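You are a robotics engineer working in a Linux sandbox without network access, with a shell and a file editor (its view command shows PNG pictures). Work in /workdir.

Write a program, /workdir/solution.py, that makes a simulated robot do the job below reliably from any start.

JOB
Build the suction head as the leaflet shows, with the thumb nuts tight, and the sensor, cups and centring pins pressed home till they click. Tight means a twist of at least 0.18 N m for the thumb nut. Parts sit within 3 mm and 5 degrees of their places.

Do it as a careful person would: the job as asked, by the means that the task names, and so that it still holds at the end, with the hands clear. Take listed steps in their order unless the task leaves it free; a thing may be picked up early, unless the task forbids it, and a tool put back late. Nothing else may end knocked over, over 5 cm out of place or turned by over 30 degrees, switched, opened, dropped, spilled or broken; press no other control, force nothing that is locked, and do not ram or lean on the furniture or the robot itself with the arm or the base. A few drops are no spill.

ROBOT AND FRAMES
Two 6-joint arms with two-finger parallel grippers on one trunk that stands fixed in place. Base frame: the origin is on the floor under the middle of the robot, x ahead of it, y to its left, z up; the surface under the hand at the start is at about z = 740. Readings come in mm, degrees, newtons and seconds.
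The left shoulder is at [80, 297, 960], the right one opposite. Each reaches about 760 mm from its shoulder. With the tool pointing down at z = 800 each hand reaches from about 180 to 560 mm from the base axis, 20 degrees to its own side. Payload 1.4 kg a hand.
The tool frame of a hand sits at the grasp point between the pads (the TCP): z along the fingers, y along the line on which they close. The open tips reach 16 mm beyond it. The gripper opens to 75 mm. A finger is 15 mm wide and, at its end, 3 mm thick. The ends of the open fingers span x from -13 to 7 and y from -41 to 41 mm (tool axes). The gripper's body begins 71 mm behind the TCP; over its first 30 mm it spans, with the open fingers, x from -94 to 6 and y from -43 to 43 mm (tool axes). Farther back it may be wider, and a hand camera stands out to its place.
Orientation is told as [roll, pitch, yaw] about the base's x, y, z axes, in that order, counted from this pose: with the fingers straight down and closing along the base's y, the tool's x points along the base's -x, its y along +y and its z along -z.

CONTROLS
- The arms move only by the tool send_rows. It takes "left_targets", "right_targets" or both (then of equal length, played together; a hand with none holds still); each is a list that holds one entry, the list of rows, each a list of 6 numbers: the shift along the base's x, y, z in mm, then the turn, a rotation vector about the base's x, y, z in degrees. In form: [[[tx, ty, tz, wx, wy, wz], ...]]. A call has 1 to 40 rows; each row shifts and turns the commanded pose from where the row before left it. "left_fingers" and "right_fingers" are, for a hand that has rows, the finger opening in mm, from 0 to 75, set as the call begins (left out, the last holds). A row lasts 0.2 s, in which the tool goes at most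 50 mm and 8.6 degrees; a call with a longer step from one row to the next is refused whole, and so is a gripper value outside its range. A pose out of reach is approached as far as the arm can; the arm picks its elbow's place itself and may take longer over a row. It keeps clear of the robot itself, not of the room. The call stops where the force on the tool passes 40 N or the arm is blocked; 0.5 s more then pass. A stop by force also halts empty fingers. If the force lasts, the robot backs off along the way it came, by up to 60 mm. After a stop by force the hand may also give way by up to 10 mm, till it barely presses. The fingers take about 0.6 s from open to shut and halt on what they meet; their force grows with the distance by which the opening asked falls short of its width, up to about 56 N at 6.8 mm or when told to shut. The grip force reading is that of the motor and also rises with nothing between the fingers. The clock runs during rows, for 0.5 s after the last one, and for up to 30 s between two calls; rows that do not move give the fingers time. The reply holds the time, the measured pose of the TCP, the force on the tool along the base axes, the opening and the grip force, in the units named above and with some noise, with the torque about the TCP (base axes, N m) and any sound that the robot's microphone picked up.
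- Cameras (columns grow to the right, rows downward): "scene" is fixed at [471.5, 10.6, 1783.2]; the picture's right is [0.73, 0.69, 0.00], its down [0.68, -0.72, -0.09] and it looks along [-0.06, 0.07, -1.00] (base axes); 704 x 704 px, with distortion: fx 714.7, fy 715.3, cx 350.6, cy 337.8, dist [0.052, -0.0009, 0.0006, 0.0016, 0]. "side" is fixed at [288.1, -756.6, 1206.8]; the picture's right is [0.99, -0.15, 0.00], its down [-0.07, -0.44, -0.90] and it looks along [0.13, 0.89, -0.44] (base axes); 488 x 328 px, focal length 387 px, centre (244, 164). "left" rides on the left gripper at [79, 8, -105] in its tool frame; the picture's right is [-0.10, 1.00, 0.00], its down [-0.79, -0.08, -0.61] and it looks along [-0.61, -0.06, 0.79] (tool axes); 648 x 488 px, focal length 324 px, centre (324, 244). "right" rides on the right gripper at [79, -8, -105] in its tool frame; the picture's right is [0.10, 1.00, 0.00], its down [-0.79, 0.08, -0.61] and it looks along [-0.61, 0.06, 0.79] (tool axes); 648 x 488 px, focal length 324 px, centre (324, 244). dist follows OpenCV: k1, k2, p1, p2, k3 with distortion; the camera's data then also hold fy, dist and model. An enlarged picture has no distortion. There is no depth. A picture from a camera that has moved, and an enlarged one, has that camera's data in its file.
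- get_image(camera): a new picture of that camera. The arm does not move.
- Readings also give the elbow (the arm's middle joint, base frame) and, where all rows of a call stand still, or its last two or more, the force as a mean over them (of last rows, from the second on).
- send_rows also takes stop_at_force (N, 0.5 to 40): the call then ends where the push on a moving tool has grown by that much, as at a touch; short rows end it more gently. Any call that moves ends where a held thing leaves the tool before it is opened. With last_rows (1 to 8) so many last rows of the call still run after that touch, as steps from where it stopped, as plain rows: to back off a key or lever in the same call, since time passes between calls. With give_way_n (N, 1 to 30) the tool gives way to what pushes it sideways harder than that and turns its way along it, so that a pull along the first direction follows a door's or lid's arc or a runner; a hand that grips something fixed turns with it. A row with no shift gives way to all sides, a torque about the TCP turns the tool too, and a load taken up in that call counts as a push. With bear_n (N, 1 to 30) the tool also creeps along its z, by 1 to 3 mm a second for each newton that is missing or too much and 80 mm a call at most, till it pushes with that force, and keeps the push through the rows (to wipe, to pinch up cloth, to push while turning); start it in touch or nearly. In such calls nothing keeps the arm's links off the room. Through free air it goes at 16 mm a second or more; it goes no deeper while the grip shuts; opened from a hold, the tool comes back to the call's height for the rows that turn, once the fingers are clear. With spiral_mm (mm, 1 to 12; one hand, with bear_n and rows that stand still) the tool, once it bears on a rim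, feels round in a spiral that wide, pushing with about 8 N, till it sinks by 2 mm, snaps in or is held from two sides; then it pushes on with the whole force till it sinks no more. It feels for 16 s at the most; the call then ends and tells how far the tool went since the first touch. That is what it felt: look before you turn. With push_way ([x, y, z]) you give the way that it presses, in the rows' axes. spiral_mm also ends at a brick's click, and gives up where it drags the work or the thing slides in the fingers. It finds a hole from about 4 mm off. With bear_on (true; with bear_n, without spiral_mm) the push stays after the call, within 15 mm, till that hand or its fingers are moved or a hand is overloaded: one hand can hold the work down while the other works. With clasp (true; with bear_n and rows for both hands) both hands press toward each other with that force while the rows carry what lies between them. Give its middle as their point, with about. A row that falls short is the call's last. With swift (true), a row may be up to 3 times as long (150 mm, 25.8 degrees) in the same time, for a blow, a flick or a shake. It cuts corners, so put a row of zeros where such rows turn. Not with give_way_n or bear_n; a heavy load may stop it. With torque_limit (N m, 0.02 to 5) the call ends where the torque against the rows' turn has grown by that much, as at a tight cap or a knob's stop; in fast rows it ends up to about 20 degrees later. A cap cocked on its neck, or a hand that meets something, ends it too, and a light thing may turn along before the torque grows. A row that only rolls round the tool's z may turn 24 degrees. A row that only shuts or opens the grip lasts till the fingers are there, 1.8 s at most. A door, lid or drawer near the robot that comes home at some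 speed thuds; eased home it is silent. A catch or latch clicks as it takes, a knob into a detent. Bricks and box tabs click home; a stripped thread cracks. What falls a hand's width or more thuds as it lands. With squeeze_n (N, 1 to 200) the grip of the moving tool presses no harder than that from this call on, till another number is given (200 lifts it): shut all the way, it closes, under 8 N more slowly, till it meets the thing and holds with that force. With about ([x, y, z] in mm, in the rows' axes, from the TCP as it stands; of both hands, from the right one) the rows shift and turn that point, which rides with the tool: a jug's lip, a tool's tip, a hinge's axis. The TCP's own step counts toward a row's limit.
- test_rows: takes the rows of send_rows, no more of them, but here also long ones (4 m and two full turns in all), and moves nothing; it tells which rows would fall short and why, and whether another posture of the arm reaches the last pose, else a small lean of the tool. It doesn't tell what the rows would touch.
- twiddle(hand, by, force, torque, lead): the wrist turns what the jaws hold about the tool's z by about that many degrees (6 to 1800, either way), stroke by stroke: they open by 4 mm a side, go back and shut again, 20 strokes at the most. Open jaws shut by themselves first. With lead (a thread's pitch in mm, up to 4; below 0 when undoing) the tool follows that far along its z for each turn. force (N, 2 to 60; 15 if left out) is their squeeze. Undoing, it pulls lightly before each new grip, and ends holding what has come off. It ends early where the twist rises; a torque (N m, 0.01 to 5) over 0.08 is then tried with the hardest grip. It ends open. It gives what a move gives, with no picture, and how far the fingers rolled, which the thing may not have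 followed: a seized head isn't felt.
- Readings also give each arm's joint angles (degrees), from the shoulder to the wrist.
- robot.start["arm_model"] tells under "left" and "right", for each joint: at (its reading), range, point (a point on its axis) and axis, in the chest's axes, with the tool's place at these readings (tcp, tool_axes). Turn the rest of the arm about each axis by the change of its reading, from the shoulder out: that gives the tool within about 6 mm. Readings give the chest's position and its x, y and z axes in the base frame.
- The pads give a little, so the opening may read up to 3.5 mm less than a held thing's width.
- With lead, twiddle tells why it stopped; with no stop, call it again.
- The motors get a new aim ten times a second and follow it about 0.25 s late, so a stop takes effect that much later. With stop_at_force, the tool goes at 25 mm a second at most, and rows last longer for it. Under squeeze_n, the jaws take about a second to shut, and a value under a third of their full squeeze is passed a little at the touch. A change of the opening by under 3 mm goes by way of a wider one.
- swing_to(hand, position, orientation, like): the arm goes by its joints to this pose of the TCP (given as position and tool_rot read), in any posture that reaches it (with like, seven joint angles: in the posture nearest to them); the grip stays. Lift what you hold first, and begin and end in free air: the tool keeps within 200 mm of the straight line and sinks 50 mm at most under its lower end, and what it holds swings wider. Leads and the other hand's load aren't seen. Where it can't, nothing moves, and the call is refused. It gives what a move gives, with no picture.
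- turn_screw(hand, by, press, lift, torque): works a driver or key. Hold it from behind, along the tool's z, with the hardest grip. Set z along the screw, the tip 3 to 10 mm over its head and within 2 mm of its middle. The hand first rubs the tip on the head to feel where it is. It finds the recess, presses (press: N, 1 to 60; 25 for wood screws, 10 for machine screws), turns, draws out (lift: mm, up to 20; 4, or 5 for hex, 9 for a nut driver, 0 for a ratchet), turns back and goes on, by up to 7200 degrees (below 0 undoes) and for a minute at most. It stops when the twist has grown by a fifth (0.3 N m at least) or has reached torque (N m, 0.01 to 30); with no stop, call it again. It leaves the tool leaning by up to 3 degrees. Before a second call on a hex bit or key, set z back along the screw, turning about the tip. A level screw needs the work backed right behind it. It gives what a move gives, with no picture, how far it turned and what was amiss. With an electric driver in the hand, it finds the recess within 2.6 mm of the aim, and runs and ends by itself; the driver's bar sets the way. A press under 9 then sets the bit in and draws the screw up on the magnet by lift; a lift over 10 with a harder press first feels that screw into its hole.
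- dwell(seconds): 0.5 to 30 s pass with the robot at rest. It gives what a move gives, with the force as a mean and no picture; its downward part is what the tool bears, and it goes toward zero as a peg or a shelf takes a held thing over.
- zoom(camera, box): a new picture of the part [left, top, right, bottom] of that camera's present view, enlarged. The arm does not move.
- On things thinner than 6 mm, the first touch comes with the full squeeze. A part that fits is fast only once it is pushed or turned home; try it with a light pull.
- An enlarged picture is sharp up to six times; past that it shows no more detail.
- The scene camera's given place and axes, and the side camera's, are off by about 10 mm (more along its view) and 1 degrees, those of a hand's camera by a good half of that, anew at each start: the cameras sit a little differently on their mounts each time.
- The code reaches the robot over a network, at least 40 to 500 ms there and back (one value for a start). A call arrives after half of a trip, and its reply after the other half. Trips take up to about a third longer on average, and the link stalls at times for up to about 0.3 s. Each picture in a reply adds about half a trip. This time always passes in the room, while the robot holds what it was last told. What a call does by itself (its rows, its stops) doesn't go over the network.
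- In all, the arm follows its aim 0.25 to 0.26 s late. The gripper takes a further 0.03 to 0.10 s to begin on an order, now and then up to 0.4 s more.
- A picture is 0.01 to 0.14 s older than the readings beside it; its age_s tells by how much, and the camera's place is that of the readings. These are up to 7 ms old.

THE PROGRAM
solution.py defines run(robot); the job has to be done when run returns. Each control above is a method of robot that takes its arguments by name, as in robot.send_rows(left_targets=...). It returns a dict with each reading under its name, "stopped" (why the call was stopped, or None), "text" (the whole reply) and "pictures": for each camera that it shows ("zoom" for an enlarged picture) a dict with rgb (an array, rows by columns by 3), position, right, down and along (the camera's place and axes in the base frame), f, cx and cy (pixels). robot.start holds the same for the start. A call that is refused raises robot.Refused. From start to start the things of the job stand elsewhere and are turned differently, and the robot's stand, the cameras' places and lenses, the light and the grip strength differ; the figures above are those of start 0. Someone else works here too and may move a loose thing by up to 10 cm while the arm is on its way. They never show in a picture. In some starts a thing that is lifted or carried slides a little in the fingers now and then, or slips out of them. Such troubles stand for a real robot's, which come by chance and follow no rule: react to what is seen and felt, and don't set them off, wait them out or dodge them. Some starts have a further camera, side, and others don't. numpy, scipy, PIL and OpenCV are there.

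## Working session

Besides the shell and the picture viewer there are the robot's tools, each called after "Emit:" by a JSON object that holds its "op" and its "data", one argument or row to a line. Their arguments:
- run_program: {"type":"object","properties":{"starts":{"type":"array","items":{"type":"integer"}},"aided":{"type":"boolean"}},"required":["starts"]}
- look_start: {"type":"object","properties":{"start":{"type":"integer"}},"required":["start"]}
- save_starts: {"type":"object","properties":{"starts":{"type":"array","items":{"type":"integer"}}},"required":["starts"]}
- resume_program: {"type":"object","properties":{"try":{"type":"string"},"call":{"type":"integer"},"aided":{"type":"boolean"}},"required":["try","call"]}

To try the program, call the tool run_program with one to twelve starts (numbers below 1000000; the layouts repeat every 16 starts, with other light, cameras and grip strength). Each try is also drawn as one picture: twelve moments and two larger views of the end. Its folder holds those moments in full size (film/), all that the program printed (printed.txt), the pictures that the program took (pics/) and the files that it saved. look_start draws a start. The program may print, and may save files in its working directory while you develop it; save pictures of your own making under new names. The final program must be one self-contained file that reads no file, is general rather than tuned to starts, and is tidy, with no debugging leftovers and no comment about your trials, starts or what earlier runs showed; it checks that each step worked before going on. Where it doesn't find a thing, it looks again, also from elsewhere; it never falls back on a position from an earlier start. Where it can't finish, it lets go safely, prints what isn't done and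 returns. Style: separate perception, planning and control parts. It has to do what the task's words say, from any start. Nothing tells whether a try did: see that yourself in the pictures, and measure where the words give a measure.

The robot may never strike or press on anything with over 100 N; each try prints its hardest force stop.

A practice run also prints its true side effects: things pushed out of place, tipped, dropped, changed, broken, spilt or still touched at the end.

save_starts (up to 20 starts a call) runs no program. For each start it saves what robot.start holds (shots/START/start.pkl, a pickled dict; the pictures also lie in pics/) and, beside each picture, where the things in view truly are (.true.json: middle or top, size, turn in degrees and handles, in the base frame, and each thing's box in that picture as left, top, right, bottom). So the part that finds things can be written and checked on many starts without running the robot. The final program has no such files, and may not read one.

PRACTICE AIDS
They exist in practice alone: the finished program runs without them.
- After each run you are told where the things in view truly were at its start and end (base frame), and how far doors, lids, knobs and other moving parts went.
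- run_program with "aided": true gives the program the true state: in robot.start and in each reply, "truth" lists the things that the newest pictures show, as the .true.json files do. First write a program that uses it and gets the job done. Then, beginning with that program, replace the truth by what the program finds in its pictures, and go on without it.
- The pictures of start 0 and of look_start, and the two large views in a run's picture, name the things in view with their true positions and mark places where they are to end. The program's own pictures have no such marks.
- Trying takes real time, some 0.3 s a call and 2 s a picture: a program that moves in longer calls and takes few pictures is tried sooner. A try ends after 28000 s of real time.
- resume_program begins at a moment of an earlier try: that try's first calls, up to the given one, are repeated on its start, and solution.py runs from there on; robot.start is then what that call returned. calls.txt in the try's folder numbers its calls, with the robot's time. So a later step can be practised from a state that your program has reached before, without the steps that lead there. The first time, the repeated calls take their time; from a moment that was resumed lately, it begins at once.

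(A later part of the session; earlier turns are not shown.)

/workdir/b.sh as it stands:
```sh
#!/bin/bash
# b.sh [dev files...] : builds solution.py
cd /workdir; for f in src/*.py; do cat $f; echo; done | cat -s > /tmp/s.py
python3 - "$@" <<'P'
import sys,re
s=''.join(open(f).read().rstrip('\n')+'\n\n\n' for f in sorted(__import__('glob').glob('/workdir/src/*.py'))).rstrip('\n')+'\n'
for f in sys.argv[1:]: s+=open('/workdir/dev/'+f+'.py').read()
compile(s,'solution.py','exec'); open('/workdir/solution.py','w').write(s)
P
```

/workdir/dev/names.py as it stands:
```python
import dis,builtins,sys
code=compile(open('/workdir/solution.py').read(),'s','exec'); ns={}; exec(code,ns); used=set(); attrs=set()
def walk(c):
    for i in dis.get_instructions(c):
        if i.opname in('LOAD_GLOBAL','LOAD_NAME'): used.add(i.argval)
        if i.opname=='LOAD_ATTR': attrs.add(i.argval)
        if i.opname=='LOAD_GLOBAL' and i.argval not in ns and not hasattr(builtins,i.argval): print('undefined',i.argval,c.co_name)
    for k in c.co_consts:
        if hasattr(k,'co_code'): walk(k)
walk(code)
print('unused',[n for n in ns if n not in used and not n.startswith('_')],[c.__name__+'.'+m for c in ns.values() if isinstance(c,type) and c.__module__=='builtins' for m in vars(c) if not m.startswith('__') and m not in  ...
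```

```bash
cd /workdir; cat src/l_route.py
```

```text
# ======================================================================================
# Planning: the route of each part from where it lies to its seat
# ======================================================================================

class Leg:
    """One move on a part's route: a hand goes to a pose and there does an action.

    The actions are "take", "snatch", "seat", "set down" and "hand over"; the last goes on with the
    leg `then`. cost counts the rest of the route too.
    """

    def __init__(self, cost, action=None, hand=None, tool=None, opening=None, width=None, slant=0, then=None):
        self.cost, self.action, self.hand, self.tool = cost, action, hand, tool
        self.opening, self.width, self.slant, self.then = opening, width, slant, then


def cheapest(legs):
    return min([Leg(np.inf), *legs], key=lambda leg: leg.cost)


class Route:
    """The ways for one part to one seat, directly or with a change of grip."""

    DETOUR, ROLLING, SNATCH = 2.5, 0.6, 5.0

    def __init__(self, planner, part, seat):
        self.planner, self.world, self.part, self.seat = planner, planner.world, part, seat
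        self.grips, self.terrain = GRIPS[part.kind], Terrain(planner.world, [part])
        self.seating = {hand: planner.at_seat(hand, seat, self.grips, self.terrain).costs + self.grips.costs
                        for hand in HANDS}
        self.least_detour = self.DETOUR + min(costs.min() for costs in self.seating.values())
        self._rests = None

    def first_leg(self, hand_at=None):
        """How to take the part. hand_at is (hand, tool) if a hand is already near it."""
        best, detours = Leg(np.inf), []
        for slant in sorted({side * slant for slant in self.grips.slants for side in SIDES}, key=abs):
            for hand in HANDS if best.cost > self.least_detour - self.DETOUR + 0.06 * abs(slant) else ():
                option = self.planner.at_part(hand, self.part, self.terrain, slant, hand_at)
                for k in np.flatnonzero(np.isfinite(option.costs)):
                    take = "take", hand, option.tools[k], option.openings[k], self.grips.widths[k], slant
                    best = cheapest([best, Leg(option.costs[k] + self.seating[hand][k], *take)])
                    detours.append((Leg(option.costs[k] + self.grips.costs[k], *take), k))
        onward = {}
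        for leg, k in sorted(detours, key=lambda each: each[0].cost):
            if leg.cost + self.least_detour + 0.5 >= best.cost or len(onward) > (12 if best.hand else 60):
                break
            if (leg.hand, k) not in onward:
                onward[leg.hand, k] = self._detour(leg.hand, self.grips.tools[k], leg.width).cost
            leg.cost += onward[leg.hand, k]
            best = cheapest([best, leg])
        return best if best.cost < self.least_detour + self.SNATCH else cheapest([best, self._snatch(hand_at)])

    def _snatch(self, hand_at):
        """Gets hold of the part in any way, to lay it down where there is more room."""
        T, shape = self.world.pose(self.part), self.part.kind.shape
        yaws, leans, slants = np.mgrid[-180:180:10, -20:61:10, -24:25:12].reshape(3, -1)
        R = turns_about(2, yaws) @ turns_about(1, -leans) @ turns_about(0, slants) @ TOOL_DOWN
        across = R[..., 1] @ T[:3, :3]
        widths = 2 * np.ceil(np.abs((shape.corners - shape.middle) @ across.T).max(0))
        pads = np.array([(x, 0, -depth) for x in (-5, -1, 3) for depth in (10, 13, 16)], float)
        doubts = (3 * np.abs(across[:, 2]) * np.hypot(*across.T[:2]) + 0.02 * np.abs(slants)
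                  + np.where(widths > WIDE_OPEN - 2 * Planner.WIDE_GAP, np.inf, 0))[:, None] - 0.15 * (10 + pads[:, 2])
        tools, legs = poses(apply(T, shape.middle), R)[:, None] @ poses(pads, np.eye(3)), []
        for hand in HANDS:
            costs, openings = self.planner.weigh(hand, tools, widths, self.terrain)
            costs += doubts + Planner.change(hand, tools, hand_at) + self.least_detour + self.SNATCH
            best = np.unravel_index(costs.argmin(), costs.shape)
            legs.append(Leg(costs[best], "snatch", hand, tools[best], openings[best], widths[best[0]]))
        return cheapest(legs)

    def next_leg(self, hand, width):
        """How to go on with the part as the hand now holds it."""
        grip = inverse(self.part.local)
        if not self.part.kind.period:
            grip = pose(R=turn((90 - heading(grip[:3, 1])) * Z)) @ grip
        option = self.planner.at_seat(hand, self.seat, Grips(self.part.kind, [(grip, width, 0)]), self.terrain, 5)
        direct = Leg(option.costs[0], "seat", hand, option.tools[0], option.openings[0], width)
        return direct if direct.cost < self.least_detour + 1 else cheapest([direct, self._detour(hand, grip, width)])

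    def _detour(self, hand, grip, width):
        rest = self._set_down(hand, grip, width)
        return rest if rest.cost < self.least_detour + 1.5 else cheapest([rest, self._hand_over(hand, grip, width)])

    def _find_rests(self):
        """Poses in which the part can stand or lie on the bare table, and the cost of going on from each."""
        kind, finish, rests = self.part.kind, dict(self.seating), []
        spots = list(free_spots(self.world, self.terrain, kind))

        def holding(spot):
            return {hand: self.planner.at_spot(hand, spot, self.grips, self.terrain).costs for hand in HANDS}

        for spot in spots if kind not in HOLDERS else ():
            costs = holding(spot)
            rests.append((spot, min((costs[hand] + self.seating[hand]).min() for hand in HANDS)))
            for hand in HANDS:
                finish[hand] = np.minimum(finish[hand], costs[hand] + self.grips.costs + self.DETOUR + rests[-1][1])
        lying = pose(kind.shape.corners[:, 0].max() * Z, turn(90 * Y)) @ pose(-kind.shape.middle)
        for spot, yaw in itertools.product(spots[:3], () if kind.period else range(0, 360, 45)):
            spot = spot @ pose(R=turn(yaw * Z)) @ lying
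            costs = holding(spot)
            rests.append((spot, self.ROLLING + min((costs[hand] + finish[hand]).min() for hand in HANDS)))
        return sorted(rests, key=lambda rest: rest[1])

    def _set_down(self, hand, grip, width):
        """Puts the part on the table in a pose from which it is easier to go on."""
        kind, legs = self.part.kind, []
        if self._rests is None:
            self._rests = self._find_rests()
        for spot, onward in self._rests:
            if self.DETOUR + onward < cheapest(legs).cost:
                option = self.planner.at_spot(hand, spot, Grips(kind, [(grip, width, 0)]), self.terrain)
                legs.append(Leg(self.DETOUR + option.costs[0] + onward, "set down", hand, option.tools[0],
                                option.openings[0], width))
        return cheapest(legs)

    def _hand_over(self, hand, grip, width):
        """Holds the part out to the other hand, which then takes it to its seat directly."""
        taker, legs, checks = other_hand(hand), [], 0
        giver_shape = Shape(HAND_BODY, fingers_at(width))
        meetings, strains = meeting_poses(self.planner, hand)
        takes = inverse(grip) @ self.part.kind.turns(30) @ self.grips.tools[:, None]
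        costs = self.DETOUR + 0.5 + self.seating[taker][:, None] + 0.8 * (1 + takes[..., 2, 2])
        costs[takes[..., 2, 2] > 0.2] = np.inf
        for k, spin in zip(*np.unravel_index(np.argsort(costs, axis=None), costs.shape)):
            if costs[k, spin] + 0.5 >= cheapest(legs).cost or checks > 150:
                break
            checks, take, opening = checks + 1, takes[k, spin], self.grips.widths[k] + 2 * Planner.WIDE_GAP
            shut = apply(take, hand_points(self.grips.widths[k])[0])
            if giver_shape.distance(shut).min() < 3:
                continue
            fingers, body = (np.vstack([apply(take, points - back * Z) for back in (0, 20)])
                             for points in hand_points(opening))
            if giver_shape.distance(fingers).min() < 3 or giver_shape.distance(body).min() < 20:
                continue
            both = strains + np.maximum(*[self.planner.strain(taker, meetings @ take @ pose(-back * Z))
                                          for back in (0, 60)])
            then = Leg(0, "take", taker, take, opening, self.grips.widths[k])
            legs.append(Leg(costs[k, spin] + both.min(), "hand over", hand, meetings[both.argmin()],
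                            width + 2 * Planner.WIDE_GAP, width, then=then))
        return cheapest(legs)


def meeting_poses(planner, hand):
    """Poses in which a hand can hold a part out to the other one, and their strains."""
    inward = planner.calibration.links[hand].mirror
    yaws, leans, rolls = np.mgrid[0:91:15, 15:106:15, -180:180:20].reshape(3, -1)
    R = turns_about(2, inward * yaws) @ turns_about(1, -leans) @ turns_about(2, rolls) @ TOOL_DOWN
    tools = np.vstack([poses(np.array([x, 0, 990.0]), R) for x in (380, 480)])
    strains = np.maximum(planner.strain(hand, tools), planner.strain(hand, tools @ pose(-50 * Z)))
    return tools[np.isfinite(strains)], strains[np.isfinite(strains)]


def free_spots(world, terrain, kind, count=6):
    """Poses in which a part can stand on the bare table, far from other things and from each other."""
    bare = np.uint8(world.table_top & (terrain.heights < TABLE + 1))
    room = (cv2.distanceTransform(bare, cv2.DIST_L2, 3) * Terrain.CELL).ravel()
    x, y, yaw = np.mgrid[230:620:20, -440:441:20, 0:180:30 if kind.period else 180].reshape(3, -1)
    spots = poses(np.c_[x, y, TABLE + 0 * x], turns_about(2, yaw))
    outline = kind.shape.skin(12.0)
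    around = room[Terrain.cells(outline @ spots[:, :3, :3].transpose(0, 2, 1) + spots[:, None, :3, 3])].min(1)
    merit = np.where(around > 14, around.clip(0, 45) - 0.06 * np.abs(y) - 0.06 * np.abs(x - 380), -np.inf)
    for _ in range(count * (1 + bool(kind.period))):
        best = merit.argmax()
        if np.isfinite(merit[best]):
            yield spots[best]
        merit[(np.hypot(x - x[best], y - y[best]) < 110) & (np.abs(wrap(yaw - yaw[best], 180)) < 45)] = -np.inf


def lay_down_leg(planner, hand, width):
    """How a hand can put its load on the bare table, lying as low as it can, without a plan for it."""
    world, part = planner.world, planner.world.load(hand)
    terrain, middle = Terrain(world), apply(part.local, part.kind.shape.middle)
    points = np.vstack([apply(part.local, part.kind.shape.corners), hand_points(width)[0] + 2 * Z])
    yaws, leans = np.mgrid[-180:180:15, -45:61:15].reshape(2, -1)
    R = turns_about(2, yaws) @ turns_about(1, -leans) @ TOOL_DOWN
    heights, legs = (R[:, 2] @ (middle - points).T).max(1), []
    for spot in free_spots(world, terrain, part.kind):
        tools = poses(spot[:3, 3] + np.outer(heights + 1, Z) - R @ middle, R)
        costs, openings = (each[0] for each in planner.weigh(hand, tools[None], np.array([width]), terrain))
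        if part.kind.period:
            costs += np.abs(wrap(np.degrees(np.arctan2(*(R @ part.local[:3, 0]).T[1::-1])) - heading(spot[:, 0]), 180)) / 15
        best = np.argmin(costs + 0.2 * heights)
        legs.append(Leg(costs[best] + 0.2 * heights[best], "set down", hand, tools[best], openings[best], width))
    return cheapest(legs)


def regrip_leg(planner, part, hand_at=None, hands=HANDS):
    """How to take hold of a part that is on its seat."""
    grips, terrain, legs = GRIPS[part.kind], Terrain(planner.world, [part]), []
    for hand in hands:
        option = planner.at_part(hand, part, terrain, hand_at=hand_at)
        k = np.argmin(option.costs + grips.costs)
        legs.append(Leg(option.costs[k] + grips.costs[k], "take", hand, option.tools[k], option.openings[k],
                        grips.widths[k]))
    return cheapest(legs)


def easiest_route(planner, part, seats):
    """The route of a part to the first of these seats or, if that is a hard one, to the easiest."""
    found = []
    for seat in seats:
        route = Route(planner, part, seat)
        leg = route.first_leg()
        excess = leg.cost - min(route.least_detour, 99) + Route.DETOUR
        found.append((excess + 0.5 * bool(found), route, leg))
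        if excess < Route.DETOUR + 0.5 * len(found):
            break
    return min(found, key=lambda each: each[0])[1:]


def next_route(planner, seats):
    """The route to begin with, and its first leg; None if no part is there or can be reached.

    Parts are shared out among the seats, and the hardest pair goes first, since each part that
    is mounted is in the way of later ones. A part that is hemmed in by its like waits for them.
    """
    world = planner.world
    parts = [thing for thing in world.things
             if thing.carrier == "table" and any(thing.kind is seat.kind for seat in seats)]
    terrain, costs = Terrain(world, parts), np.full((len(seats), len(parts)), 999.0)
    taking = [np.array([planner.at_part(hand, part, terrain).costs for hand in HANDS]) for part in parts]
    for i, seat in enumerate(seats):
        grips = GRIPS[seat.kind]
        seating = np.array([planner.at_seat(hand, seat, grips, terrain).costs for hand in HANDS]) + grips.costs
        for j, part in enumerate(parts):
            if part.kind is seat.kind:
                costs[i, j] = min(99, (taking[j] + np.minimum(seating, Route.DETOUR + 1 + seating.min())).min())
    turns = []
    for i, j in zip(*linear_sum_assignment(costs)):
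        if costs[i, j] < 999:
            now = min(planner.at_part(hand, parts[j], Terrain(world, [parts[j]])).costs.min() for hand in HANDS)
            hindrance = min(now, 99) - min(taking[j].min(), 99)
            turns.append((hindrance if hindrance > 0.4 else 0, -costs[i, j], i, j))
    for _, _, i, j in sorted(turns):
        route, leg = easiest_route(planner, parts[j], [seat for seat in seats[i:] + seats[:i] if seat.kind is parts[j].kind])
        if leg.hand:
            return route, leg
    return None, None
```

```bash
cd /workdir; ./b.sh harness; python3 dev/names.py; cp solution.py dev/solution_024.py; cat dev/harness.py | head -120
```

```text
unused ['run', 'resume'] []


# ---------------- development harness ----------------
import pickle, time, os, sys, traceback
np.set_printoptions(suppress=True,linewidth=200,precision=1)
class Logged:
    def __init__(s,robot,n=0,verbose=1):
        s.robot=robot; s.start=robot.start; s.Refused=robot.Refused; s.log=[]; s.n=n; s.verbose=verbose
    def __getattr__(s,name):
        if name.startswith('__') or name=='robot': raise AttributeError(name)
        def call(**kw):
            try: r=getattr(s.robot,name)(**kw)
            except s.Refused as e: print('REFUSED',name,e); raise
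            s.n+=1
            s.log.append(dict(name=name,kw=kw,n=s.n,r={k:v for k,v in r.items() if k not in('pictures','text')},pics={c:{k:v for k,v in p.items() if k!='rgb'} for c,p in r['pictures'].items()}))
            extra=[l for l in r['text'].split('\n') if not l.startswith(('left_','right_','time_s','chest','truth')) and 'joints allow' not in l] if not r['pictures'] else []
            if extra and s.verbose: print('  #%d %s t=%s'%(s.n,name,r.get('time_s')),' | '.join(extra)[:400])
            return r
        return call
    def save(s): pickle.dump(s.log,open('log.pkl','wb'))
def overlay(eye,things,name):
    v=eye.views[-1]; im=v.rgb[:,:,::-1].copy(); B=inverse(eye.camera()); R=eye.world.body.robot
    for t in set(things):
        for u in visible_edges(v,t.kind.shape,B@eye.world.pose(t),eye.world.screens(eye.camera(),[t]),7)[1].round().astype(int): im[u[1]:u[1]+2,u[0]:u[0]+2]=(0,255,255) if t is things[0] else (255,0,255)
    cv2.imwrite('o%04d%s.jpg'%(R.n,name),im,[1,85]); print('  pic',R.n,name)
    R.log[-1]['note']=dict(tag=name,hand=eye.hand,camera=eye.camera(),things=[(t.kind.name,eye.world.pose(t),t.carrier) for t in eye.world.things],which=eye.world.things.index(things[0]),hands=[(eye.world.carrier_pose(h),eye.world.body.opening(h)) for h in HANDS])
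import builtins
_log=open('log.txt','w') if 'runs' in os.getcwd() else sys.stdout
def print(*a,**k): builtins.print(*a,**k,file=_log,flush=True)
def say(*a): builtins.print(*a); print(*a)
def guarded(f,R):
    try: f()
    except Exception as e: print(traceback.format_exc()); say('EXC',repr(e)[:150])
    finally: R.save(); say('cpu %.0f calls %d'%(time.process_time(),R.n))
KINDS={k.name:k for k in (FRAME,SENSOR_TRAY,PIN_TRAY,SENSOR,BLOCK,SLEEVE,RAIL,NUT,CUP,PIN)}
def report(J,e):
    print(traceback.format_exc() if not isinstance(e,Trouble) else '',end=''); J.troubles.append(repr(e)); (say if J.troubles.count(repr(e))<4 else print)('TROUBLE',J.robot.n,repr(e)[:110])
    if J.troubles.count(repr(e))>9 or J.world.body.readings['time_s']>4200: J.PATIENCE=0
def survey_overlay(J,v):
    W=J.world; im=v.rgb[:,:,::-1].copy(); B=inverse(J.survey.camera)
    for t in W.things:
        for u in visible_edges(v,t.kind.shape,B@W.pose(t),[Placed(o.kind.shape,B@W.pose(o)) for o in W.things if o is not t and np.linalg.norm((W.pose(o)-W.pose(t))[:2,3])<160],6)[1].round().astype(int): im[u[1]:u[1]+2,u[0]:u[0]+2]=(0,255,255)
    cv2.imwrite('o%04dsurvey.jpg'%J.robot.n,im,[1,85]); print('SURVEY',J.robot.n,len(W.things),W.calibration.frame()[:3,3],sorted((round(t.score,2),t.kind.name) for t in W.things if t.carrier=='table' and hasattr(t,'score'))[:2])
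def checkpoint(J):
    W=J.world; c=W.calibration; ix=lambda t: W.things.index(t) if t in W.things else None; seats=sum(J.steps,[])
    d=dict(n=J.robot.n,x=c.x,P=c.P,first=c.frame_at_first,things=[(t.kind.name,t.local,t.doubt,t.carrier) for t in W.things],ground=None if W.ground is None else np.float32(W.ground),top=W.table_top,camera=J.survey.camera,
      arms={h:(a.aim,a.leads,a.held_width,a.shut) for h,a in J.arms.items()},cal=J.calibrated,stale=(J.frame_stale,J.things_stale,J.legs_in_hand),audited=J.audited,absences=[(k.name,p) for k,p in W.absences],fail=J.planner.failures,seats=[(ix(s.part),s.done,s.fast,s.pushes) for s in seats],
      route=J.route and J.route.part.carrier in HANDS and J.route.part in W.things and (ix(J.route.part),seats.index(J.route.seat)),scene={k:(np.zeros_like(v) if k=='rgb' else v) for k,v in J.robot.start['pictures']['scene'].items()})
    import gzip; pickle.dump(d,gzip.open('ck%04d.pkl'%J.robot.n,'wb',1)); print('CK',J.robot.n)
    if J.robot.n>J.saved+150: J.saved=J.robot.n; J.robot.save()
def restore(J,f,last):
    import gzip; d=pickle.load(gzip.open(f)); W=J.world; c=W.calibration; J.robot.n=d['n']
    c.x,c.P,c.frame_at_first=d['x'],d['P'],d['first']; W.things=[W.frame]+[Thing(KINDS[k],l,o,ca) for k,l,o,ca in d['things'][1:]]
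    W.ground,W.table_top,J.survey.camera,J.calibrated,(J.frame_stale,J.things_stale,J.legs_in_hand),J.planner.failures=np.float64(d['ground']),d['top'],d['camera'],d['cal'],d['stale'],d['fail']
    for h,a in J.arms.items(): a.aim,a.leads,a.held_width,a.shut=d['arms'][h]
    J.robot.start=dict(J.robot.start,pictures=dict(scene=d['scene']))
    J.audited=d.get('audited',True); W.absences=[(KINDS[k],p) for k,p in d.get('absences',())]
    real=leaflet_steps
    def steps(frame):
        seats=[]
        for k,step in enumerate(real(frame)):
            for s,(i,*more) in zip(step,d['seats'][len(seats):]): s.part=None if i is None else W.things[i]; s.done,s.fast,s.pushes=more
            seats+=step
            if d['route'] and J.route is None and d['route'][1]<len(seats): J.route=Route(J.planner,W.things[d['route'][0]],seats[d['route'][1]])
            if len(seats)<len(d['seats']): J.steps.append(step)
            elif k<=last: yield step
    globals()['leaflet_steps']=steps
Job.saved=0; Job.troubles=[]
def end(J): say('END',sum(s.done for s in sum(J.steps,[])),'of 20, t',J.world.body.readings['time_s'],'troubles',len(J.troubles))
def run(robot):
    R=Logged(robot); J=Job(R); guarded(J.run,R); end(J)
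def resume(robot,ck,last=9):
    R=Logged(robot); J=Job(R); restore(J,ck,last); real=Arm.relax; left=[2]
    def relax(a):
        if left[0]: left[0]-=1
        else: real(a)
    Arm.relax=relax
    guarded(J.run,R); end(J)
```

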